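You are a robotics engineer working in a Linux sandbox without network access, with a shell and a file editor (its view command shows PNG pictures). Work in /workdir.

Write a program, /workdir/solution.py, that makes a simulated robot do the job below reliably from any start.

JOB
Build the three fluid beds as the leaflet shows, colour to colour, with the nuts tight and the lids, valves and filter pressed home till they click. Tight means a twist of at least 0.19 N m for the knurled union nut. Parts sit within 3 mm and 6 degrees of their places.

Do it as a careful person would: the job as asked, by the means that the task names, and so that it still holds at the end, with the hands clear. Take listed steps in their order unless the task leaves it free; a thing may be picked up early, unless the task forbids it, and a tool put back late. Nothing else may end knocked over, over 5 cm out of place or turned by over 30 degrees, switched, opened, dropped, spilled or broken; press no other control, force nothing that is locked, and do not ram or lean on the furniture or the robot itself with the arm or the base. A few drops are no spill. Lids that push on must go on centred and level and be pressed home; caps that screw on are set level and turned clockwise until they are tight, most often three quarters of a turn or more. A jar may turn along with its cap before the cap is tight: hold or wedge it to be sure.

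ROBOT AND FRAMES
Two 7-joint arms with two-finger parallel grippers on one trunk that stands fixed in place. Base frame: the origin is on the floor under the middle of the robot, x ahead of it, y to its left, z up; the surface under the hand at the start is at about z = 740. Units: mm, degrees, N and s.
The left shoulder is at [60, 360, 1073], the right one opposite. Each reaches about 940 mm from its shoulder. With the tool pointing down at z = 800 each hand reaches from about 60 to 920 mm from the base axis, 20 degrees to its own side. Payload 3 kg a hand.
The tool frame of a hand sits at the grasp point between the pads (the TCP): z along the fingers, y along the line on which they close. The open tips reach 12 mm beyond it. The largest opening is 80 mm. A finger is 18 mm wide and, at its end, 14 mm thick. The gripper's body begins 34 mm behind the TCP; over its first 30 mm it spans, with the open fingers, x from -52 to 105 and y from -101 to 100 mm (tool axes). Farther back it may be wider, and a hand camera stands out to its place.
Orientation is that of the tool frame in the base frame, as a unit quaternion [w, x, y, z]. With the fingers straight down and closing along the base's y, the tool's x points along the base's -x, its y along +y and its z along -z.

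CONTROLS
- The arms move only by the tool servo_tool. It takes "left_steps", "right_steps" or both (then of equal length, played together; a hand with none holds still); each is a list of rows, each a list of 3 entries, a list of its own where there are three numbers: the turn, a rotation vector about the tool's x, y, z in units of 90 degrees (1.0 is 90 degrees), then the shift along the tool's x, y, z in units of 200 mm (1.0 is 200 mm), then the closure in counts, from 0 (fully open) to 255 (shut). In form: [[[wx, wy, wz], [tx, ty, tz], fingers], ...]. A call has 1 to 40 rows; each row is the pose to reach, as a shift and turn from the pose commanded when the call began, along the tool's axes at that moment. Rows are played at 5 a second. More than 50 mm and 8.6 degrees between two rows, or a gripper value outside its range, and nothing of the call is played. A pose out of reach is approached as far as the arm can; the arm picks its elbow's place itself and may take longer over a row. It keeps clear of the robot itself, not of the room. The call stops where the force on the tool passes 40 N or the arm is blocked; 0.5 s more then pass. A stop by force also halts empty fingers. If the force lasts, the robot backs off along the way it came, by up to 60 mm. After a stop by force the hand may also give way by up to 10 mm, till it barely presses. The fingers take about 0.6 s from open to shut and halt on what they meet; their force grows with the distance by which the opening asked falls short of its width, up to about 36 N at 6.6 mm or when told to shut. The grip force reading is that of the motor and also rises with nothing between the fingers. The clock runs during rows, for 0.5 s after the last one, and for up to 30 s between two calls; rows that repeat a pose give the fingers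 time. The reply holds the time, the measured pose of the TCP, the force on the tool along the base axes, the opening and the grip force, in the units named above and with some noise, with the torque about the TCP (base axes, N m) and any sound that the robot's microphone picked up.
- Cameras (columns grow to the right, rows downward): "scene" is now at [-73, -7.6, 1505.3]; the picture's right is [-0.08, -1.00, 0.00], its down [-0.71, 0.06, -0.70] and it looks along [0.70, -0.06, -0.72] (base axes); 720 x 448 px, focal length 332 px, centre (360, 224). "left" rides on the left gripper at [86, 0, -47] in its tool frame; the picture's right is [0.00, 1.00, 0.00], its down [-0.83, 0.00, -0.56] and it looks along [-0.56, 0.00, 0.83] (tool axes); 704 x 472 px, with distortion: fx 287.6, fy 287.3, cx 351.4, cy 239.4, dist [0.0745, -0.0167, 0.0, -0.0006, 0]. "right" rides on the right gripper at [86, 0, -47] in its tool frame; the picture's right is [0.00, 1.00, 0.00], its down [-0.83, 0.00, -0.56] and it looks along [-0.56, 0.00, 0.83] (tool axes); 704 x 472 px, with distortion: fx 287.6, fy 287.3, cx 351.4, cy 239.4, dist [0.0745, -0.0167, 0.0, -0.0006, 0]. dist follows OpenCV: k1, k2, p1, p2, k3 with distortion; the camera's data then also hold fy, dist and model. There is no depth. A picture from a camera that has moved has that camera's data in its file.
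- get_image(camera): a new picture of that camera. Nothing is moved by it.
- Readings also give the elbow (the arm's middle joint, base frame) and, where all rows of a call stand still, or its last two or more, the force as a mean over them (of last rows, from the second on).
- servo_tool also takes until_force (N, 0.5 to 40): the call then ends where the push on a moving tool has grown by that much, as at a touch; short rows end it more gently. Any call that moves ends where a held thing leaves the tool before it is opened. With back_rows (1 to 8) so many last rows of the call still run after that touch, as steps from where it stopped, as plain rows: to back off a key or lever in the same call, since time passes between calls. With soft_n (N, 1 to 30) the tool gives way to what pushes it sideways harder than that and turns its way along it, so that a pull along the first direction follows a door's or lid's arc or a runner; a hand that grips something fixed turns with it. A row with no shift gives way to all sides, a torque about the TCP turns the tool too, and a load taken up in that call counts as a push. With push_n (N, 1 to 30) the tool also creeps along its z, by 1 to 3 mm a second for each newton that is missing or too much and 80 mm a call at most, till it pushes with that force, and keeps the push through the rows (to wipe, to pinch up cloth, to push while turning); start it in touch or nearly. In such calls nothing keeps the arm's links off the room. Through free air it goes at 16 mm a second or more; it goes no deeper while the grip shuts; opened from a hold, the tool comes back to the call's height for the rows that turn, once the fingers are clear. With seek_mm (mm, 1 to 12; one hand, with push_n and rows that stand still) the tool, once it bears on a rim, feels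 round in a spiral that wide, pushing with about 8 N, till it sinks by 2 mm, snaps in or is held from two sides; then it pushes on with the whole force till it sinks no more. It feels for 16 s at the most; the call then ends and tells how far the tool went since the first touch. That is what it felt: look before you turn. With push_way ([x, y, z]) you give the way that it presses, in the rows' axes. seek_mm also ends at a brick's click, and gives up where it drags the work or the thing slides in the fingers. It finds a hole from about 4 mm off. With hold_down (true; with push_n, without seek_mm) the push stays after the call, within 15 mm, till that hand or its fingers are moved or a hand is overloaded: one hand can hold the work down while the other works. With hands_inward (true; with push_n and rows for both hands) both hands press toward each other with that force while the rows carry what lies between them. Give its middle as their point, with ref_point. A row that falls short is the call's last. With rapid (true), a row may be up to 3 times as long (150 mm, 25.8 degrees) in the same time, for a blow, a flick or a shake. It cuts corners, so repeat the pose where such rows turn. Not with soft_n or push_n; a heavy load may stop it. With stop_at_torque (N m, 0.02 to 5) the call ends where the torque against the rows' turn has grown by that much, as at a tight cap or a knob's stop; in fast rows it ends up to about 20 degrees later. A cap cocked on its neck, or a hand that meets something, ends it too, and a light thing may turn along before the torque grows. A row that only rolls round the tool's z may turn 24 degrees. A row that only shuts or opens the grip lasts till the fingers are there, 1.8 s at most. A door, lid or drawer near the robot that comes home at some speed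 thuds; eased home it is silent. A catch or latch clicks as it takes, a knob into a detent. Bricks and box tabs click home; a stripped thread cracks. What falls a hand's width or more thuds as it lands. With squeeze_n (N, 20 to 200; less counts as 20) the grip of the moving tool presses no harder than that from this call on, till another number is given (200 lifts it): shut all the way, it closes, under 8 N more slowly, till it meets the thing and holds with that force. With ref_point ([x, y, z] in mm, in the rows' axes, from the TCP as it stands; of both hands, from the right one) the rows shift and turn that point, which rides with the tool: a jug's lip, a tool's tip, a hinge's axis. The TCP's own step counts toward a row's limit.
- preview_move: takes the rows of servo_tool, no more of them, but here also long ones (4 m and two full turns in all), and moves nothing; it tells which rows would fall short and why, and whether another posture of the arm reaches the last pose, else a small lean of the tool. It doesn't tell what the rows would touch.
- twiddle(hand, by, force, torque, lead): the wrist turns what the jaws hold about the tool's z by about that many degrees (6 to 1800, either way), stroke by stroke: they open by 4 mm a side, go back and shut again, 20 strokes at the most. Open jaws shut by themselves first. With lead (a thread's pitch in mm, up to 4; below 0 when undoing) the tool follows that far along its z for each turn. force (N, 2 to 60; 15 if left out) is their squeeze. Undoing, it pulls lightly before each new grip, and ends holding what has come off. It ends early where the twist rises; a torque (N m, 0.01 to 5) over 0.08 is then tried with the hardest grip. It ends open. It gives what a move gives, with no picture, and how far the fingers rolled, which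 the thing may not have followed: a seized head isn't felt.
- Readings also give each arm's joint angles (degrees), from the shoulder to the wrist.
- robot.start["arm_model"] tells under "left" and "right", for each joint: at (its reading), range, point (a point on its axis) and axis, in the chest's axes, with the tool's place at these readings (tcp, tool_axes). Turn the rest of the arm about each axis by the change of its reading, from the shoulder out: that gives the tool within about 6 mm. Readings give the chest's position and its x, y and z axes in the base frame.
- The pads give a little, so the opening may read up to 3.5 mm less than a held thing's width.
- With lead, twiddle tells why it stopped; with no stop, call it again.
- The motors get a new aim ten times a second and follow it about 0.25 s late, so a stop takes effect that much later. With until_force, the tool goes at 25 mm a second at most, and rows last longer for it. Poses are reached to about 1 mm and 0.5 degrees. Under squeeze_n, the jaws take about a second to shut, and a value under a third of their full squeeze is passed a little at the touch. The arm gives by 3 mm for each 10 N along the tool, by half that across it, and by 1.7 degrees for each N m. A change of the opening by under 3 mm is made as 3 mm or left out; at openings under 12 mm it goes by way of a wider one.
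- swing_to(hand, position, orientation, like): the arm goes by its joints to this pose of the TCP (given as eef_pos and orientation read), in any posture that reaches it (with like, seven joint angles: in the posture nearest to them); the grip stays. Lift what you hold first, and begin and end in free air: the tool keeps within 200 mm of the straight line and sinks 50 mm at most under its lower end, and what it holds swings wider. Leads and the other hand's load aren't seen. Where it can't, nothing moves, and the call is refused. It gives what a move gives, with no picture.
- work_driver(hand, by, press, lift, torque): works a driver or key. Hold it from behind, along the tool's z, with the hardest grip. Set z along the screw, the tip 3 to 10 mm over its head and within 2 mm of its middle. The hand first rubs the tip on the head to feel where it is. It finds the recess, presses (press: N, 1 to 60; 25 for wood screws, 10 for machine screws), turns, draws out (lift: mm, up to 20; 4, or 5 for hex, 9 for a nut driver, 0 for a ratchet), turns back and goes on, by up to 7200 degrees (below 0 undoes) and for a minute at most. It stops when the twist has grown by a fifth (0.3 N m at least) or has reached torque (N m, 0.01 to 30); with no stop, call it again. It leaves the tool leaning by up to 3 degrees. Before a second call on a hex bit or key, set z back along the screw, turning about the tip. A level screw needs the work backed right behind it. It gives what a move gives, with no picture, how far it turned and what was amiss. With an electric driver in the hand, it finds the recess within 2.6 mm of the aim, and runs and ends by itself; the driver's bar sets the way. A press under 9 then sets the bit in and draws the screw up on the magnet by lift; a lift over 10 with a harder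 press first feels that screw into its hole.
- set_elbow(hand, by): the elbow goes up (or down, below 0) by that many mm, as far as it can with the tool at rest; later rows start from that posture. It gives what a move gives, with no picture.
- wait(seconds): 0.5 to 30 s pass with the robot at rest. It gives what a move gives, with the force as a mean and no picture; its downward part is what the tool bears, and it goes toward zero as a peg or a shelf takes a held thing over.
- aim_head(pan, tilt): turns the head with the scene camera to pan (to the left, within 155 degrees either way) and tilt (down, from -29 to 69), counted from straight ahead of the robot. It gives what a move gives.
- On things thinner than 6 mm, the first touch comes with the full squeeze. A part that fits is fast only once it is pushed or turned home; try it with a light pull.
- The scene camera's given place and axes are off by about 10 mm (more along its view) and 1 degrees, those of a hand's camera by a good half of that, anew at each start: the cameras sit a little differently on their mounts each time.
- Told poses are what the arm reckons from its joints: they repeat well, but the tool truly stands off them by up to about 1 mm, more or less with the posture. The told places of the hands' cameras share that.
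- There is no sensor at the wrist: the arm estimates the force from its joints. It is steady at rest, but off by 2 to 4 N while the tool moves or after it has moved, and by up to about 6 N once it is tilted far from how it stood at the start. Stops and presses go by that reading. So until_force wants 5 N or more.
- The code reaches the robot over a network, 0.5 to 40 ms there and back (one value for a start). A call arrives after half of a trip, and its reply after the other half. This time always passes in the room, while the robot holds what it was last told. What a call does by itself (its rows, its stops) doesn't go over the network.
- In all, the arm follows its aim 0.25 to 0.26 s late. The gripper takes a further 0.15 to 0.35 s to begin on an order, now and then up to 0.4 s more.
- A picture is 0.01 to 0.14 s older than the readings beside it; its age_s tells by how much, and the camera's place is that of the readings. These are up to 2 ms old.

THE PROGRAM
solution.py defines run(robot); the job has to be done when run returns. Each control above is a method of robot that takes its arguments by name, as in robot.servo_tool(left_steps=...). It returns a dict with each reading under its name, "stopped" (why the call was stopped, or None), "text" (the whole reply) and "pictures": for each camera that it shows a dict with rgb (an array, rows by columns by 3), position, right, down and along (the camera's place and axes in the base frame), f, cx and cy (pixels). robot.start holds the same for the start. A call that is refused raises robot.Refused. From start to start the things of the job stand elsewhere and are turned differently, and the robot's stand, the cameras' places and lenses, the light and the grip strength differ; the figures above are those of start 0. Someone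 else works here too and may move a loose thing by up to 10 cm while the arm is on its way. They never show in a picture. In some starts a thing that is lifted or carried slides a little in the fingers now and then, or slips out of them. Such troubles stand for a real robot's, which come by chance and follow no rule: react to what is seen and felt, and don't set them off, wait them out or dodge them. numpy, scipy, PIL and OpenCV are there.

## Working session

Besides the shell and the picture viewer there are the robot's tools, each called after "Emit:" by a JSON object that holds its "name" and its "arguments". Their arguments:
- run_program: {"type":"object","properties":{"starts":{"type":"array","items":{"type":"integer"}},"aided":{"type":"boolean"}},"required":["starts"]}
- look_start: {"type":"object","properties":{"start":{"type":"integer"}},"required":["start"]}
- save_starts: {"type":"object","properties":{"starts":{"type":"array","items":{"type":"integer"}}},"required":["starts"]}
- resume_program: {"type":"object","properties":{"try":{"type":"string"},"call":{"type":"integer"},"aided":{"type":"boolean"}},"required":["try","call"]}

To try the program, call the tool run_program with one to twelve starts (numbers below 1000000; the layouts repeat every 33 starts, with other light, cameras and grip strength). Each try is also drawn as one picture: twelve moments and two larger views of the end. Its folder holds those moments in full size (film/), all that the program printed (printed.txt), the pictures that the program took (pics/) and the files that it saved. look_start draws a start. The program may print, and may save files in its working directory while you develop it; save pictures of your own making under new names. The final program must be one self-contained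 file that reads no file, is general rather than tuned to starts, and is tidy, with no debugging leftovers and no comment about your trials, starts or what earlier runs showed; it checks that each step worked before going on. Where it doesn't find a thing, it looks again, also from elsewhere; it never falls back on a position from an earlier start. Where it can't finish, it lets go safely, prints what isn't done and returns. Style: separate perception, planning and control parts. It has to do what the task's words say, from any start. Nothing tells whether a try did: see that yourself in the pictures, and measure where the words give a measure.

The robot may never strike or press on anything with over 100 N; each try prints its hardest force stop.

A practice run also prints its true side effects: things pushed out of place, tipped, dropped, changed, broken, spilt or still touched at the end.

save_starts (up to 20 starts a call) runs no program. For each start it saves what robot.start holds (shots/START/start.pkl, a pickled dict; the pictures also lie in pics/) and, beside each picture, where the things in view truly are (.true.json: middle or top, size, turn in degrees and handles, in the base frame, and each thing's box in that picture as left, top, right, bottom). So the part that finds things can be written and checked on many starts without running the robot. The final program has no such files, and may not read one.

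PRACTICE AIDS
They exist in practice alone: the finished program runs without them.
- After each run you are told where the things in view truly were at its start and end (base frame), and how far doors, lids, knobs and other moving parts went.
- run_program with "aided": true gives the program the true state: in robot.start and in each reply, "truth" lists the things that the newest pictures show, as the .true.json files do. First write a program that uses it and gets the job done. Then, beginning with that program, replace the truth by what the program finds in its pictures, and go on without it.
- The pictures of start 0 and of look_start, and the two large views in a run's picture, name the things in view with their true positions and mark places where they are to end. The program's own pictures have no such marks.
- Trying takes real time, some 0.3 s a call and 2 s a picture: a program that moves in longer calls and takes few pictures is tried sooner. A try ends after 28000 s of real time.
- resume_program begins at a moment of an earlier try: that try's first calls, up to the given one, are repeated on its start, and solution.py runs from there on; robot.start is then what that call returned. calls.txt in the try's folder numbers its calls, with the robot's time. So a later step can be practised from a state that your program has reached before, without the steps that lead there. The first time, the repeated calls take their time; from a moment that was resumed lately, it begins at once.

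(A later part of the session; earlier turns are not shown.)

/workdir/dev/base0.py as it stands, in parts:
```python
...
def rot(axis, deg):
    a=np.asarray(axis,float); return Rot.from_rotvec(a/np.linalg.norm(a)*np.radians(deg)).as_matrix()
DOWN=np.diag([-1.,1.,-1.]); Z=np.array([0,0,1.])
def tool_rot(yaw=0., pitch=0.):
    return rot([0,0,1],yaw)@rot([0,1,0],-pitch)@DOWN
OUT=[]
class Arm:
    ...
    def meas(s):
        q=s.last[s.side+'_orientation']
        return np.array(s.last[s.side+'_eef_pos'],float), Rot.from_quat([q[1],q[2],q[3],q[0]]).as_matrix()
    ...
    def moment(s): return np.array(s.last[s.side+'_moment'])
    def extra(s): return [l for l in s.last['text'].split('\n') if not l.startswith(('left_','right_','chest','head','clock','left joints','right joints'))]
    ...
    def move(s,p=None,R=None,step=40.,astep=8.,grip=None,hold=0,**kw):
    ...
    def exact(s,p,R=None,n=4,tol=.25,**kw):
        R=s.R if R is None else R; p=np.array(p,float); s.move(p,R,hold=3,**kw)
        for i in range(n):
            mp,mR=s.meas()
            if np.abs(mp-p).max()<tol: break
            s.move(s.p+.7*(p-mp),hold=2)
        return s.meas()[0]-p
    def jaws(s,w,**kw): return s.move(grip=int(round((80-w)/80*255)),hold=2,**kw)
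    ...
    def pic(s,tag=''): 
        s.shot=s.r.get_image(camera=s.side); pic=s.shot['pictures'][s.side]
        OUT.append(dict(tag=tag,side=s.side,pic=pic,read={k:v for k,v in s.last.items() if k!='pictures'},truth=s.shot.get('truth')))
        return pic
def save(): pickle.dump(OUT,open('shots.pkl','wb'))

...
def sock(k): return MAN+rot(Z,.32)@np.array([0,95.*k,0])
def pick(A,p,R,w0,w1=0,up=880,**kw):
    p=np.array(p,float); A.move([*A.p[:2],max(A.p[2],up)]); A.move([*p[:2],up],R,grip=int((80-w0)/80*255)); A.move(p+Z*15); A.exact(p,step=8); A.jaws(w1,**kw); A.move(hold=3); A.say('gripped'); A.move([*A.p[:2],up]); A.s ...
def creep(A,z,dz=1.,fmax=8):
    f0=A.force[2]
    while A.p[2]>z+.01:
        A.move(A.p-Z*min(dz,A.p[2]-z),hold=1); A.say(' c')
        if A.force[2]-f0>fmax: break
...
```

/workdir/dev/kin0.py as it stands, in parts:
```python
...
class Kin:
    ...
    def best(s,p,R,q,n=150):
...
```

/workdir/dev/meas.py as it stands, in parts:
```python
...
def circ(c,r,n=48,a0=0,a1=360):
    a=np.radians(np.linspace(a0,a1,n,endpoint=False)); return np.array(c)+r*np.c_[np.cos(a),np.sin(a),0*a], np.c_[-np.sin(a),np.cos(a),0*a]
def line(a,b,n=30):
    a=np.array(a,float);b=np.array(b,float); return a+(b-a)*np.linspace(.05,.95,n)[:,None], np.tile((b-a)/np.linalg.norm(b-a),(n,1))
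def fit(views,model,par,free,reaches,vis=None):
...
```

```bash
cd /workdir
cat dev/base0.py dev/kin0.py > solution.py; cat >> solution.py <<'E'
import sys; sys.path.insert(0,'/workdir/dev')
import meas
from meas import line
P0=pickle.load(open('/workdir/dev/par2.pkl','rb')); cam={k:P0[k] for k in('left','right')}
def axis(p): return np.array([np.cos(np.radians(p['az']))*np.cos(np.radians(p['el'])),np.sin(np.radians(p['az']))*np.cos(np.radians(p['el'])),np.sin(np.radians(p['el']))])
def rev(p,pc,segs):
    a=axis(p);C=[]
    v=pc['position']-p['c'];v-=a*(v@a);D=np.linalg.norm(v);v/=D;w=np.cross(a,v)
    for k in segs:
        if len(k)==3:
            s0,s1,r=k
            for sg in(1,-1):
                o=r*(v*r/D+sg*w*np.sqrt(1-(r/D)**2)); C.append(line(p['c']+a*s0+o,p['c']+a*s1+o,8))
        else:
            s,r=k;t=np.linspace(-1.2,1.2,12)[:,None];C.append((p['c']+a*s+r*(v*np.cos(t)+w*np.sin(t)),-v*np.sin(t)+w*np.cos(t)))
    return C
VS=[(7,17,8.6),(-7,2,7.2),(-16,-9,4.1),(18,8.1),(6,8.6),(2.6,7.2),(-8.7,7.2),(-17,3)]
def lying(A,xy,az):
    A.pic(); p=meas.fit([OUT[-1]],lambda p,pc:rev(dict(p,c=np.r_[p['xy'],748],el=6.5),pc,VS),dict(cam,xy=np.array(xy,float),az=az),['xy','az'],[8,5,3,2]); print(p['xy'],p['az']); return np.r_[p['xy'],747.7],p['az']
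def tr(A,c,names):
    A.pic()
    for t in A.shot['truth']:
        if np.hypot(*(np.array(t['centre'])-c)[:2])<25 and t['name'].split()[-1] in names: print('   ',t['name'][-4:],t['centre'],t['yaw'],t['tilt'],t['foot_top_z'])
def swing(A,p,R,q):
    x=Rot.from_matrix(R).as_quat(); A.last=A.r.swing_to(hand=A.side,position=list(map(float,p)),orientation=[x[3],*x[:3]],like=list(map(float,q))); A.last=A.r.wait(seconds=.5); A.p,A.R=A.meas()
Arm.extra=lambda s:[l[:150] for l in s.last['text'].split('\n') if not l.startswith(('left_','right_','chest','head','clock','left joints','right joints','stop'))]
def run(robot):
    A=Arm(robot,'left'); c=sock(0)
    K=Kin(pickle.load(open('/workdir/shots/2/start.pkl','rb')),'left')
    def pose(psi,z,u0=3,ph=50):
        R=tool_rot(psi,ph); return np.r_[c[:2],z]+rot(Z,psi)@[-u0,0,0]-R@[-9,0,12],R
    A.exact(*pose(8,794),astep=4); A.jaws(0)
    for a in np.arange(7,-9,-1.):
        A.move(*pose(a,794),hold=2); m=A.moment[2]+np.cross(A.p-c,A.force)[2]/1000; print(round(m,2),*A.extra(),end=' ')
    A.jaws(70); tr(A,c,['nut']); A.move(A.p+[-40,0,30]); A.move(A.p+[0,0,90])
    swing(A,[700,230,950],DOWN,[12,30,0,90,0,60,12])
    A.move([770,149,820]); A.pic()
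    p=meas.fit([OUT[-1]],lambda p,pc:[meas.circ([*p['c'],755],23.2,40,-100,100),meas.circ([*p['c'],740],23.2,20,120,240)],dict(cam,c=np.array([770,149.])),['c'],[5,3,2]); print(p['c'])
    pick(A,[*p['c'],760],tool_rot(0),62,up=900)
    A.move([*c[:2],900]); A.exact([*c[:2],874],step=15); A.pic(); creep(A,850,2,30); A.jaws(62); tr(A,c,['lid']); A.move(A.p+Z*60)
    A.move([742,269,920]); A.move([770,269,820],hold=2); v,az=lying(A,[742,269],-6)
    k=v+12*axis(dict(az=az,el=6.5)); pick(A,[*k[:2],754],tool_rot(az),28,up=830)
    A.move([420,330,830],DOWN); A.move([420,330,765]); A.exact([420,330,754],step=5); A.jaws(35); A.move([430,330,815],hold=2); v,az=lying(A,[408,330],0)
    a=axis(dict(az=az,el=6.5)); k=v+12*a; R=tool_rot(az,-47); p=np.r_[k[:2],741.5]-R@[-9,0,12]
    pick(A,p,R,35,up=830); tr(A,k,['valve']); tip=R.T@(v-17.5*a-p)
    h=c+rot(Z,.32)@[-64,0,0]; R=tool_rot(0,90-47-6.5); p=h-R@tip; q=K.best(p,R,[40,40,-20,100,0,20,30]); print(q)
    A.move([450,300,930]); swing(A,p+[-20,0,110],R,q); A.move(p+Z*30); A.exact(p+Z*4,step=10); tr(A,h,['valve']); creep(A,p[2]-18,2,30); tr(A,h,['valve'])
    save()
E
```

```text
(no output)
```

Emit:
{"name": "resume_program", "arguments": {"try": "010_start2", "call": 427, "aided": true}}

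```text
start 2: the program ran to its end; ended at 712 s after 121 calls; force stops 0; side effects: fb valve0 is still touched; picture: runs/011_start2/film.png
truly, at the start (base frame, mm): porous disc middle [842.0, 372.0, 745.0], turned -105.0 degrees; sealing ring middle [392.0, 308.0, 744.0], turned 91.0 degrees; powder tube middle [483.0, -350.0, 771.0], turned -178.0 degrees; porous disc middle [415.0, 181.0, 745.0], turned -66.0 degrees; sealing ring middle [657.0, 266.0, 744.0], turned 11.0 degrees; powder tube middle [876.0, -246.0, 771.0], turned 124.0 degrees; porous disc middle [652.0, 359.0, 745.0], turned -64.0 degrees; sealing ring middle [744.0, 315.0, 744.0], turned 41.0 degrees; powder tube middle [420.0, -10.0, 771.0], turned -147.0 degrees; knurled union nut middle [659.0, -164.0, 749.0], turned -5.0 degrees; dust lid middle [770.0, 149.0, 747.0], turned -72.0 degrees; needle valve middle [742.0, 269.0, 748.0], turned -99.0 degrees; knurled union nut middle [626.0, -262.0, 749.0], turned -139.0 degrees; dust lid middle [815.0, 250.0, 747.0], turned -88.0 degrees; needle valve middle [731.0, -190.0, 748.0], turned -85.0 degrees; knurled union nut middle [751.0, -263.0, 749.0], turned -172.0 degrees
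truly, at the end (base frame, mm): powder tube middle [628.0, 85.0, 820.0], turned 156.0 degrees; powder tube middle [876.0, -246.0, 771.0], turned 124.0 degrees; knurled union nut middle [659.0, -164.0, 749.0], turned -5.0 degrees; dust lid middle [628.0, 85.0, 847.0], turned -72.0 degrees; needle valve middle [563.0, 85.0, 777.0], turned -45.0 degrees; knurled union nut middle [627.0, 85.0, 792.0], turned -139.0 degrees; needle valve middle [731.0, -190.0, 748.0], turned -85.0 degrees; knurled union nut middle [751.0, -263.0, 749.0], turned -172.0 degrees; needle valve middle [855.0, -318.0, 748.0], turned 47.0 degrees; air filter middle [489.0, -214.0, 753.0], turned 57.0 degrees; valve holder middle [760.0, -3.0, 749.0], turned -90.0 degrees; thick washer middle [550.0, -430.0, 744.0], turned -90.0 degrees; cavity insert middle [570.0, -505.0, 749.0], turned -87.0 degrees; thick washer middle [610.0, -430.0, 744.0], turned -90.0 degrees; cavity insert middle [570.0, -580.0, 749.0], turned -94.0 degrees; wing nut middle [680.0, -430.0, 750.0], turned -70.0 degrees
.1] F [-2.3  0.3 -1.4] M [-0.12 -0.27  0.1 ] w 45.8 40.2 
 c [627.2  86.6 869.5] F [-0.7  1.4  0. ] M [-0.15 -0.08  0.12] w 45.8 39.8 
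 c [627.3  86.  868.6] F [-1.6  1.1  2.6] M [-0.23 -0.08  0.11] w 45.8 39.8 
 c [627.1  86.1 865.5] F [-1.6  1.5  0.8] M [-0.18 -0.24  0.15] w 45.8 39.5 
 c [627.2  86.1 863.7] F [-0.1  0.5 -0.3] M [-0.05 -0.1   0.16] w 45.8 39.9 
 c [627.2  86.1 861.5] F [-0.5  0.9 -0.3] M [-0.14  0.    0.19] w 45.8 39.9 
 c [627.3  85.9 860.7] F [-1.8  0.3  1.6] M [-0.08 -0.12  0.22] w 45.8 40.3 
 c [627.4  85.7 860.6] F [-2.2  0.6  4.5] M [-0.08 -0.11  0.23] w 45.8 39.9 
 c [627.3  85.7 860.5] F [-1.9  0.6  8. ] M [-0.09 -0.12  0.22] w 45.8 40.2 
 c [627.6  85.4 860.4] F [-2.   2.2 11.9] M [-0.22  0.06  0.24] w 45.8 39.8 
 c [627.7  85.4 860. ] F [-3.5  3.2 15.3] M [-0.23  0.06  0.25] w 45.8 39.7 
 c [627.3  85.3 859.4] F [-4.6  3.3 19. ] M [-0.08  0.11  0.18] w 45.8 40.1  heard: snap
     lid [628.0, 85.0, 847.0] -72.0 0 [840.0, 855.0]
median resid 0.5945385718636125 108
[742.62 269.43] -14.718287279277941
gripped [753.8 267.  753.8] F [-0.4 -0.1 -1.2] M [-0.07 -0.11  0.05] w 16.8 39.9 
lifted [753.8 266.7 829.9] F [-1.2  0.4 -0.4] M [-0.1  -0.13 -0.07] w 16.8 39.7 
median resid 0.37604405273632274 107
[408.42 329.26] -1.2349858657056823
gripped [422.9 328.9 756.5] F [1.1 1.7 0.6] M [0.1  0.16 0.26] w 16.6 40.3 
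lifted [423.6 328.8 830.8] F [ 1.3  2.4 -3.6] M [0.02 0.33 0.12] w 16.6 40.1 
    alve [408.0, 329.0, 822.0] -85.0 84 [808.0, 837.0]
[ 70.35  40.3  -31.33 136.34  23.78 -18.62  25.57]
    alve [563.0, 85.0, 788.0] -45.0 1 [770.0, 807.0]
 c [556.2  85.2 803. ] F [-1.3  0.8 -0.9] M [-0.24 -0.14  0.03] w 16.6 40.4 
 c [556.2  85.2 801.4] F [0.4 0.3 1.3] M [-0.11 -0.12  0.17] w 16.6 40.7 
 c [556.1  85.2 800.4] F [-1.3  1.3  3.6] M [-0.28 -0.13  0.13] w 16.6 39.8 
 c [556.1  85.3 799.8] F [-3.   1.1  6.8] M [-0.27 -0.22  0.18] w 16.6 39.8 
 c [556.   85.3 799.4] F [-3.7  1.9  9. ] M [-0.34 -0.23  0.13] w 16.6 40.0 
 c [555.9  85.2 798.5] F [-3.8  1.2 11.2] M [-0.21 -0.22  0.2 ] w 16.6 39.6 
 c [556.3  85.3 797.8] F [-3.8  1.6 14.1] M [-0.17 -0.21  0.22] w 16.6 39.8 
 c [556.4  85.4 797.1] F [-2.9  1.1 18.3] M [-0.1  -0.13  0.24] w 16.3 40.0 
 c [556.5  85.4 793.4] F [-1.2  1.2 14.2] M [-0.28 -0.47  0.13] w 16.6 39.9  heard: snap
 c [556.5  85.4 792.9] F [-2.9  1.9 18.3] M [-0.22 -0.51  0.1 ] w 16.3 40.1 
 c [556.4  85.4 792.9] F [-3.2  1.9 20.5] M [-0.18 -0.52  0.12] w 16.3 39.9 
    alve [563.0, 85.0, 777.0] -45.0 1 [759.0, 795.0]
```

```bash
cd /workdir; cat runs/011_start2/printed.txt | cut -c1-250 | head -36
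```

```text
0.24 0.02 0.82 0.75 0.88 0.74 0.59 0.17 0.17 0.39 0.61 0.44 0.53 0.56 0.66 0.66      nut [627.0, 85.0, 792.0] -139.0 0 [782.0, 801.0]
median resid 0.4104263199581436 60
[770.01 149.75]
gripped [769.8 149.7 759.4] F [-0.3  1.8 -0.6] M [-0.11 -0.15  0.05] w 45.8 39.8 
lifted [770.  150.2 899.4] F [-0.8  0.9 -1.6] M [-0.08 -0.18  0.04] w 45.8 39.7 
 c [627.   86.6 872.1] F [-2.3  0.3 -1.4] M [-0.12 -0.27  0.1 ] w 45.8 40.2 
 c [627.2  86.6 869.5] F [-0.7  1.4  0. ] M [-0.15 -0.08  0.12] w 45.8 39.8 
 c [627.3  86.  868.6] F [-1.6  1.1  2.6] M [-0.23 -0.08  0.11] w 45.8 39.8 
 c [627.1  86.1 865.5] F [-1.6  1.5  0.8] M [-0.18 -0.24  0.15] w 45.8 39.5 
 c [627.2  86.1 863.7] F [-0.1  0.5 -0.3] M [-0.05 -0.1   0.16] w 45.8 39.9 
 c [627.2  86.1 861.5] F [-0.5  0.9 -0.3] M [-0.14  0.    0.19] w 45.8 39.9 
 c [627.3  85.9 860.7] F [-1.8  0.3  1.6] M [-0.08 -0.12  0.22] w 45.8 40.3 
 c [627.4  85.7 860.6] F [-2.2  0.6  4.5] M [-0.08 -0.11  0.23] w 45.8 39.9 
 c [627.3  85.7 860.5] F [-1.9  0.6  8. ] M [-0.09 -0.12  0.22] w 45.8 40.2 
 c [627.6  85.4 860.4] F [-2.   2.2 11.9] M [-0.22  0.06  0.24] w 45.8 39.8 
 c [627.7  85.4 860. ] F [-3.5  3.2 15.3] M [-0.23  0.06  0.25] w 45.8 39.7 
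 c [627.3  85.3 859.4] F [-4.6  3.3 19. ] M [-0.08  0.11  0.18] w 45.8 40.1  heard: snap
     lid [628.0, 85.0, 847.0] -72.0 0 [840.0, 855.0]
median resid 0.5945385718636125 108
[742.62 269.43] -14.718287279277941
gripped [753.8 267.  753.8] F [-0.4 -0.1 -1.2] M [-0.07 -0.11  0.05] w 16.8 39.9 
lifted [753.8 266.7 829.9] F [-1.2  0.4 -0.4] M [-0.1  -0.13 -0.07] w 16.8 39.7 
median resid 0.37604405273632274 107
[408.42 329.26] -1.2349858657056823
gripped [422.9 328.9 756.5] F [1.1 1.7 0.6] M [0.1  0.16 0.26] w 16.6 40.3 
lifted [423.6 328.8 830.8] F [ 1.3  2.4 -3.6] M [0.02 0.33 0.12] w 16.6 40.1 
    alve [408.0, 329.0, 822.0] -85.0 84 [808.0, 837.0]
[ 70.35  40.3  -31.33 136.34  23.78 -18.62  25.57]
    alve [563.0, 85.0, 788.0] -45.0 1 [770.0, 807.0]
 c [556.2  85.2 803. ] F [-1.3  0.8 -0.9] M [-0.24 -0.14  0.03] w 16.6 40.4 
 c [556.2  85.2 801.4] F [0.4 0.3 1.3] M [-0.11 -0.12  0.17] w 16.6 40.7 
 c [556.1  85.2 800.4] F [-1.3  1.3  3.6] M [-0.28 -0.13  0.13] w 16.6 39.8 
 c [556.1  85.3 799.8] F [-3.   1.1  6.8] M [-0.27 -0.22  0.18] w 16.6 39.8 
 c [556.   85.3 799.4] F [-3.7  1.9  9. ] M [-0.34 -0.23  0.13] w 16.6 40.0 
 c [555.9  85.2 798.5] F [-3.8  1.2 11.2] M [-0.21 -0.22  0.2 ] w 16.6 39.6 
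 c [556.3  85.3 797.8] F [-3.8  1.6 14.1] M [-0.17 -0.21  0.22] w 16.6 39.8 
```

```bash
cd /workdir
mkdir -p dev/src; cat > dev/src/a_head.py <<'E'
"""Builds the three fluid beds of the leaflet with a two-armed robot.

The file has five parts: the kit's measures, perception (pictures to poses), planning (reach,
clearance, grasps, free spots), control (arm and jaws) and the job itself.
Units are mm, degrees and N; poses are in the base frame unless a name says otherwise.
"""
from dataclasses import dataclass, field, replace

import cv2
import numpy as np
from scipy.ndimage import gaussian_filter1d
from scipy.spatial.transform import Rotation

# ======================================================================================
# The kit
# ======================================================================================

TABLE_Z = 740.0
BED_COLOURS = ("purple", "green", "orange")

# Manifold frame: origin on the plate's top under the middle socket, x away from the labels.
PLATE_X, PLATE_Y, PLATE_HEIGHT = (-84.2, 40.2), (-179.8, 140.0), 28.0
SOCKET_Y = (95.0, 0.0, -95.0)
SOCKET_HEIGHT, COLLAR_RADIUS = 23.4, 35.9
VALVE_HOLES = [np.array([-64.0, y, 0.0]) for y in SOCKET_Y]
FILTER_HOLE = np.array([-34.0, -158.0, 0.0])
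HOLES = [(hole, 4.6) for hole in VALVE_HOLES] + [(FILTER_HOLE, 6.1)]

# Every part is a stack of hollow cylinders along its axis, which points up when it is fitted:
# (from, to, inner radius, outer radius, colour). "own" stands for the colour of its bed.
SHAPES = {
    "disc": [(-5, 5, 0, 22.3, "cream")],
    "ring": [(-4, 4, 17.5, 22.5, "black")],
    "tube": [(-31, -28, 16.9, 22.4, "white"), (-28, -9, 16.9, 19.9, "white"),
             (-9, 17.5, 16.9, 19.9, "own"), (17.5, 31, 16.9, 19.9, "white")],
    "nut": [(-9.5, 6, 26, 29.3, "grey"), (6, 9.5, 20.7, 29.3, "grey")],
    "lid": [(-7.5, 3.5, 20.3, 23.4, "own"), (3.5, 7.5, 0, 23.4, "own")],
    "valve": [(-17.7, -8.7, 0, 4.1, "brass"), (-8.7, 2.6, 0, 7.2, "brass"),
              (2.6, 6, 0, 2.5, "brass"), (6, 18, 0, 8.6, "red")],
    "filter": [(-27.7, -18, 0, 5.8, "blue"), (-18, -10, 0, 12.8, "blue"), (-10, 8, 0, 12.2, "white"),
               (8, 14.8, 0, 12.8, "blue"), (14.8, 27.7, 0, 3.2, "blue")],
    "socket": [(-SOCKET_HEIGHT, 0, 22.9, 25.6, "grey")],
}

UP = np.array([0.0, 0.0, 1.0])


class Trouble(Exception):
    """A step did not work; it may be tried again."""


def unit(v):
    v = np.asarray(v, float)
    return v / np.maximum(np.linalg.norm(v, axis=-1, keepdims=True), 1e-9)


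def turn(axis, degrees):
    return Rotation.from_rotvec(unit(axis) * np.radians(degrees)).as_matrix()


def heading(v):
    return float(np.degrees(np.arctan2(v[1], v[0])))


def direction(azimuth, elevation=0.0):
    a, e = np.radians([azimuth, elevation])
    return np.array([np.cos(a) * np.cos(e), np.sin(a) * np.cos(e), np.sin(e)])


def wrap(degrees):
    return (degrees + 180.0) % 360.0 - 180.0


def angle_between(a, b):
    return float(np.degrees(np.arccos(np.clip(np.dot(a, b), -1, 1))))


def flat_distance(a, b):
    return float(np.hypot(a[0] - b[0], a[1] - b[1]))


def at_height(point, z):
    return np.array([point[0], point[1], z], float)


@dataclass
class Frame:
    """A level frame, such as the manifold's."""
    origin: np.ndarray
    yaw: float

    def to_base(self, points):
        return np.asarray(points, float) @ turn(UP, self.yaw).T + self.origin

    def from_base(self, points):
        return (np.asarray(points, float) - self.origin) @ turn(UP, self.yaw)


E
cat > dev/src/b_view.py <<'E'
# ======================================================================================
# Perception: pictures
# ======================================================================================

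# Outline of a finger in the tool frame: (z, half width, inner side, outer side) from its pad.
FINGER_SECTIONS = [(12, 9, 0, 14), (-5, 9, 0, 15), (-24, 10.5, 13, 26), (-34, 10.5, 13, 26)]


class View:
    """One picture with its camera. `mount` corrects the told camera pose, in the camera's axes."""

    def __init__(self, picture, mount=np.zeros(6), tool=None):
        self.rgb = np.ascontiguousarray(picture["rgb"])
        self.focal = np.array([picture["f"], picture.get("fy", picture["f"])], float)
        self.middle = np.array([picture["cx"], picture["cy"]], float)
        self.dist = np.array(picture.get("dist", np.zeros(5)), float)
        self.told_place = np.array(picture["position"], float)
        self.told_axes = np.column_stack([picture[k] for k in ("right", "down", "along")])
        self.tool = tool
        self.cache = {}
        self.remount(mount)

    def remount(self, mount):
        self.place = self.told_place + self.told_axes @ mount[:3]
        self.axes = self.told_axes @ Rotation.from_rotvec(mount[3:]).as_matrix()
        self.clear = np.zeros(self.rgb.shape[:2], np.uint8)
        self.clear[4:-4, 4:-4] = 1
        if self.tool is not None:
            self._mask_fingers(*self.tool)

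    def _mask_fingers(self, tcp, rotation, width):
        for side in (1, -1):
            sections = [[[x * (half + 1.5), side * (width / 2 + y), z + 1.5 * (z > 0)]
                         for x in (1, -1) for y in (inner - 2.5, outer + 2)]
                        for z, half, inner, outer in FINGER_SECTIONS]
            for lower, upper in zip(sections, sections[1:]):
                corners = self.project(np.array(lower + upper) @ rotation.T + tcp)
                cv2.fillConvexPoly(self.clear, cv2.convexHull(corners.astype(np.int32)), 0)

    def project(self, points):
        local = (np.asarray(points, float) - self.place) @ self.axes
        depth = np.maximum(local[..., 2], 1.0)
        x, y = local[..., 0] / depth, local[..., 1] / depth
        k1, k2, p1, p2, k3 = self.dist
        r2 = np.minimum(x * x + y * y, 3.0)
        gain = 1 + r2 * (k1 + r2 * (k2 + r2 * k3))
        x, y = np.clip(x, -9, 9), np.clip(y, -9, 9)
        bent = np.stack([x * gain + 2 * p1 * x * y + p2 * (r2 + 2 * x * x),
                         y * gain + p1 * (r2 + 2 * y * y) + 2 * p2 * x * y], -1)
        return bent * self.focal + self.middle

    def ground(self, pixels, z):
        """Where the rays through these pixels meet the level z."""
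        bent = ((np.asarray(pixels, float) - self.middle) / self.focal).reshape(-1, 1, 2)
        flat = cv2.undistortPoints(bent, np.eye(3), self.dist).reshape(-1, 2)
        rays = np.column_stack([flat, np.ones(len(flat))]) @ self.axes.T
        return self.place + rays * ((z - self.place[2]) / np.minimum(rays[:, 2:], -1e-3))

    def lookup(self, image, pixels):
        """Nearest-pixel values of an image of this view's size."""
        column = np.clip(np.rint(pixels[..., 0]).astype(int), 0, image.shape[1] - 1)
        row = np.clip(np.rint(pixels[..., 1]).astype(int), 0, image.shape[0] - 1)
        return image[row, column]

    def sees(self, points):
        return self.lookup(self.clear, self.project(points)) > 0

    @property
    def tone(self):
        """The picture on a scale that makes dark edges count about as much as light ones."""
        if "tone" not in self.cache:
            level = max(float(np.median(self.rgb[::8, ::8].max(-1))), 40.0)
            self.cache["tone"] = np.log(self.rgb.astype(np.float32) + np.float32(0.25 * level))
        return self.cache["tone"]

    def normals(self, points, tangents):
        pixels = self.project(points)
        along = unit(self.project(points + 0.1 * tangents) - pixels)
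        return pixels, np.stack([along[..., 1], -along[..., 0]], -1)

    def find_edges(self, points, tangents, reach):
        """Looks across each outline point for the picture's edge.

        Gives its offset in pixels, the change of the point's own offset for each mm that it
        moves, and whether there is a clear edge at all.
        """
        pixels, normals = self.normals(points, tangents)
        steps = np.arange(-reach - 2, reach + 2.01, 0.5)
        probe = (pixels[:, None] + normals[:, None] * steps[:, None]).astype(np.float32)
        profile = cv2.remap(self.tone, probe[..., 0], probe[..., 1], cv2.INTER_CUBIC,
                            borderMode=cv2.BORDER_REPLICATE)
        slope = 2 * np.linalg.norm(gaussian_filter1d(profile, 1.4, axis=1, order=1), axis=2)[:, 3:-3]
        steps = steps[4:-4]
        before, here, after = slope[:, :-2], slope[:, 1:-1], slope[:, 2:]
        merit = here * (here >= before) * (here >= after) * np.exp(-0.5 * (steps / reach) ** 2)
        best = np.arange(len(points)), merit.argmax(1)
        curve = np.minimum(before[best] - 2 * here[best] + after[best], -1e-9)
        offset = steps[best[1]] + np.clip(0.25 * (before[best] - after[best]) / curve, -0.5, 0.5)
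        gain = np.stack([((self.project(points + 0.1 * e) - pixels) * normals).sum(1) * 10
                         for e in np.eye(3)], 1)
        return offset, gain, (merit[best] > 0.025) & (self.lookup(self.clear, pixels) > 0)


def robust_step(rows, offsets, scale, prior_weight, prior_offset):
    """One least-squares step that ignores stray edges and leans on a prior."""
    step = np.zeros(rows.shape[1])
    for width in (3 * scale, 2 * scale, scale, scale):
        weights = 1 / (1 + ((offsets - rows @ step) / width) ** 2) ** 2
        step = np.linalg.solve(rows.T @ (rows * weights[:, None]) + np.diag(prior_weight),
                               rows.T @ (offsets * weights) + prior_weight * prior_offset)
    return step


def circle(centre, radius, count):
    angles = np.linspace(0, 2 * np.pi, count, endpoint=False)
    outward = np.column_stack([np.cos(angles), np.sin(angles), np.zeros(count)])
    return centre + radius * outward, np.cross(UP, outward)


E
cat > dev/src/c_manifold.py <<'E'
# ======================================================================================
# Perception: the manifold, which is also the cameras' calibration target
# ======================================================================================

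def plate_corners(margin=0.0, z=0.0):
    (x0, x1), (y0, y1) = PLATE_X, PLATE_Y
    return np.array([[x0 - margin, y0 - margin, z], [x1 + margin, y0 - margin, z],
                     [x1 + margin, y1 + margin, z], [x0 - margin, y1 + margin, z]])


def plate_border(margin=0.0, count=30):
    corners = plate_corners(margin)
    share = np.linspace(0.05, 0.95, count)[:, None]
    sides = list(zip(corners, np.roll(corners, -1, 0)))
    return (np.vstack([a + (b - a) * share for a, b in sides]),
            np.vstack([np.tile(unit(b - a), (count, 1)) for a, b in sides]))


def best_frame(score, around, span, step, yaws):
    """The level frame near `around` that gets the highest score(origins, rotation)."""
    xs, ys = (np.arange(-s, s + 0.1, step) for s in span)
    origins = around + np.array([[x, y, 0.0] for x in xs for y in ys])
    scores = np.array([score(origins[:, None], turn(UP, yaw)) for yaw in yaws])
    i, j = np.unravel_index(scores.argmax(), scores.shape)
    return Frame(origins[j], float(yaws[i])), float(scores[i, j])


def spot_manifold(view):
    """Rough frame of the manifold in a wide view: a dark plate with three coloured collars."""
    (x0, _), (y0, y1) = PLATE_X, PLATE_Y
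    inside = np.array([[x, y, 0] for x in (x0 + 8, x0 + 35) for y in np.linspace(y0 + 8, y1 - 8, 12)]
                      + [[x, y, 0] for x in (-20, 5, 30) for y in (y0 + 8, y0 + 35)])
    outside = plate_border(22, 8)[0]
    collars = np.vstack([circle(np.array([0, y, 0]), 31, 16)[0][5:12] for y in SOCKET_Y])
    dark = np.maximum(likeness(view, "grey"), likeness(view, "black"))
    vivid = np.max([likeness(view, colour) for colour in BED_COLOURS], 0)

    def score(origins, rotation):
        def mean(image, points):
            return view.lookup(image, view.project(origins + points @ rotation.T)).mean(1)
        return mean(dark, inside) - mean(dark, outside) + mean(vivid, collars)

    centre = np.array([640.0, 0.0, TABLE_Z + PLATE_HEIGHT])
    frame, merit = best_frame(score, centre, (240, 420), 6, np.arange(-30, 31, 5))
    return frame if merit > 0.7 else None


def find_holes(view, frame, span, yaw_span):
    """Pixels of the plate's four holes, sought as one pattern near `frame`; None if it isn't there."""
    grey = cv2.GaussianBlur(view.tone.mean(2), (0, 0), 1.0)
    cores = np.array([circle(centre, 0.4 * radius, 4)[0] for centre, radius in HOLES])
    rims = np.array([circle(centre, radius + 4, 8)[0] for centre, radius in HOLES])

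    def contrast(origins, rotation, which):
        def values(points):
            return view.lookup(grey, view.project(origins + points[which] @ rotation.T))
        return values(rims).min(1) - values(cores).mean(1)

    def score(origins, rotation):
        return np.mean([np.clip(contrast(origins, rotation, k), -0.1, 0.5) for k in range(4)], 0)

    yaws = frame.yaw + np.arange(-yaw_span, yaw_span + 0.1, 1.0)
    found, merit = best_frame(score, frame.origin, (span, span), 2, yaws)
    if merit < 0.1:
        return None
    pixels = []
    for k, (centre, _) in enumerate(HOLES):
        own, depth = best_frame(lambda o, r: contrast(o, r, k), found.origin, (8, 8), 0.5, [found.yaw])
        point = own.to_base(centre)
        pixels.append(view.project(point) if depth > 0.15 and view.sees(point) else [np.nan] * 2)
    return np.array(pixels) if np.isfinite(pixels).all(1).sum() >= 3 else None


def frame_from_holes(view, pixels, z):
    seen = np.isfinite(pixels).all(1)
    found, model = view.ground(pixels[seen], z), np.array([centre for centre, _ in HOLES])[seen]
    a, b = model - model.mean(0), found - found.mean(0)
    yaw = float(np.degrees(np.arctan2(np.cross(a, b)[:, 2].sum(), (a * b).sum())))
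    return Frame(found.mean(0) - turn(UP, yaw) @ model.mean(0), yaw)


def sockets_of(frame):
    return [Body("socket", frame.to_base([0, y, SOCKET_HEIGHT])) for y in SOCKET_Y]


def manifold_outline(frame, eye):
    curves = [circle(centre, radius, 20) for centre, radius in HOLES] + [plate_border()]
    for y in SOCKET_Y:
        curves += [circle(np.array([0, y, 0]), COLLAR_RADIUS, 40)]
        curves += [circle(np.array([0, y, SOCKET_HEIGHT]), r, 40) for r in SHAPES["socket"][0][2:4]]
    points = frame.to_base(np.vstack([c[0] for c in curves]))
    tangents = np.vstack([c[1] for c in curves]) @ turn(UP, frame.yaw).T
    shown = ~hidden(points, eye, sockets_of(frame))
    return points[shown], tangents[shown]


def calibrate(views, holes, frame):
    """Fits the manifold's frame and one hand camera's mount to views from several sides.

    Gives both and the share of the outline that then lies on an edge.
    """
    frame, mount = replace(frame), np.zeros(6)
    weight = 1 / np.r_[[100.0] * 3, 1.0, [20.0] * 3, [0.04] * 3] ** 2

    def hole_offsets(view, pixels):
        seen = np.isfinite(pixels).all(1)
        points = frame.to_base([centre for centre, _ in HOLES])[seen]
        here = view.project(points)
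        gain = np.stack([(view.project(points + 0.1 * e) - here) * 10 for e in np.eye(3)], -1)
        return np.repeat(points, 2, 0), (pixels[seen] - here).ravel(), gain.reshape(-1, 3)

    def edge_offsets(view, reach):
        points, tangents = manifold_outline(frame, view.place)
        offset, gain, good = view.find_edges(points, tangents, reach)
        return points[good], offset[good], gain[good]

    for reach, scale in [(0, 20), (0, 6), (0, 3), (4, 2), (3, 1.2), (2, 0.8), (2, 0.6), (2, 0.6)]:
        rows, offsets = [], []
        for view, pixels in zip(views, holes):
            view.remount(mount)
            points, offset, gain = edge_offsets(view, reach) if reach else hole_offsets(view, pixels)
            rows.append(np.column_stack([gain, np.cross(points - frame.origin, gain)[:, 2], -gain @ view.axes,
                                         -np.cross(points - view.place, gain) @ view.axes]))
            offsets.append(offset)
        offsets = np.concatenate(offsets)
        step = robust_step(np.vstack(rows), offsets, scale, weight * (1 if reach else 9),
                           np.r_[np.zeros(4), -mount])
        frame = Frame(frame.origin + step[:3], frame.yaw + float(np.degrees(step[3])))
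        mount = mount + step[4:]
    for view in views:
        view.remount(mount)
    return frame, mount, float(np.mean(np.abs(offsets) < 0.8))


def collar_colours(views, frame):
    """The colour round each socket, in the order of SOCKET_Y."""
    votes = np.zeros((3, 3))
    for view in views:
        for i, y in enumerate(SOCKET_Y):
            pixels = view.project(frame.to_base(circle(np.array([0, y, 0]), 32, 24)[0]))
            votes[i] += [view.lookup(likeness(view, colour), pixels).mean() for colour in BED_COLOURS]
    order = max(permutations(range(3)), key=lambda p: votes[range(3), p].sum())
    return [BED_COLOURS[k] for k in order]


E
sed -i 's/^from dataclasses import dataclass, field, replace/from dataclasses import dataclass, field, replace\nfrom itertools import permutations/' dev/src/a_head.py
cat > /tmp/a.py <<'E'
import sys,pickle,json
exec(open('/workdir/dev/src/a_head.py').read()+open('/workdir/dev/src/b_view.py').read())
import collections
D=collections.defaultdict(list)
pts=[]
for i in range(20):
    s=pickle.load(open(f'shots/{i}/start.pkl','rb'))
    for c in('left','right'):
        v=View(s['pictures'][c]); L=np.log(cv2.GaussianBlur(v.rgb,(0,0),.8).astype(float)+6); F=np.stack([L[...,0]-L[...,1],L[...,2]-L[...,1],L.max(2)],-1)
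        G=np.array([[x,y,740] for x in range(400,850,10) for y in range(-400,400,10)]);G=G[v.sees(G)]
        w=np.median(v.lookup(F,v.project(G)),0); D['woodabs'].append(w)
        G=np.array([[x,y,750] for x in range(400,850,2) for y in range(-400,400,2)]);G=G[v.sees(G)];u=v.project(G);u=u[u[:,1]<355]
        g=np.hypot(cv2.Sobel(L,-1,1,0),cv2.Sobel(L,-1,0,1)).max(2);u=u[v.lookup(g,u)<.5]
        f=v.lookup(F,u)-w; col=v.lookup(v.rgb,u); k=(np.linalg.norm(f[:,:2],axis=1)>.1)|(np.random.rand(len(f))<.1); pts.append(np.c_[f,col][k])
print(np.round(np.percentile(D['woodabs'],[0,10,50,90,100],axis=0),2))
P=np.vstack(pts);np.random.shuffle(P);im=np.full((600,1200,3),255,np.uint8)
for a in np.arange(-1.5,1.6,.5):
    im[:,int(250+a*200)%600]=200 if a else 100; im[:,int(1050+(a-1)*200)%600+600]=200 if a!=1 else 100; im[int(350-a*170)%600]=200 if a else 100
r=np.clip(350-P[:,1]*170,0,599).astype(int)
im[r,np.clip(250+P[:,0]*200,0,599).astype(int)]=P[:,3:]; im[r,np.clip(1050+P[:,2]*200,600,1199).astype(int)]=P[:,3:]
cv2.imwrite('/tmp/m.png',im[...,::-1])
E
python3 /tmp/a.py
```

```text
[[ 0.18 -0.49  4.62]
 [ 0.2  -0.46  4.69]
 [ 0.24 -0.41  4.79]
 [ 0.27 -0.37  4.93]
 [ 0.32 -0.33  5.  ]]
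```

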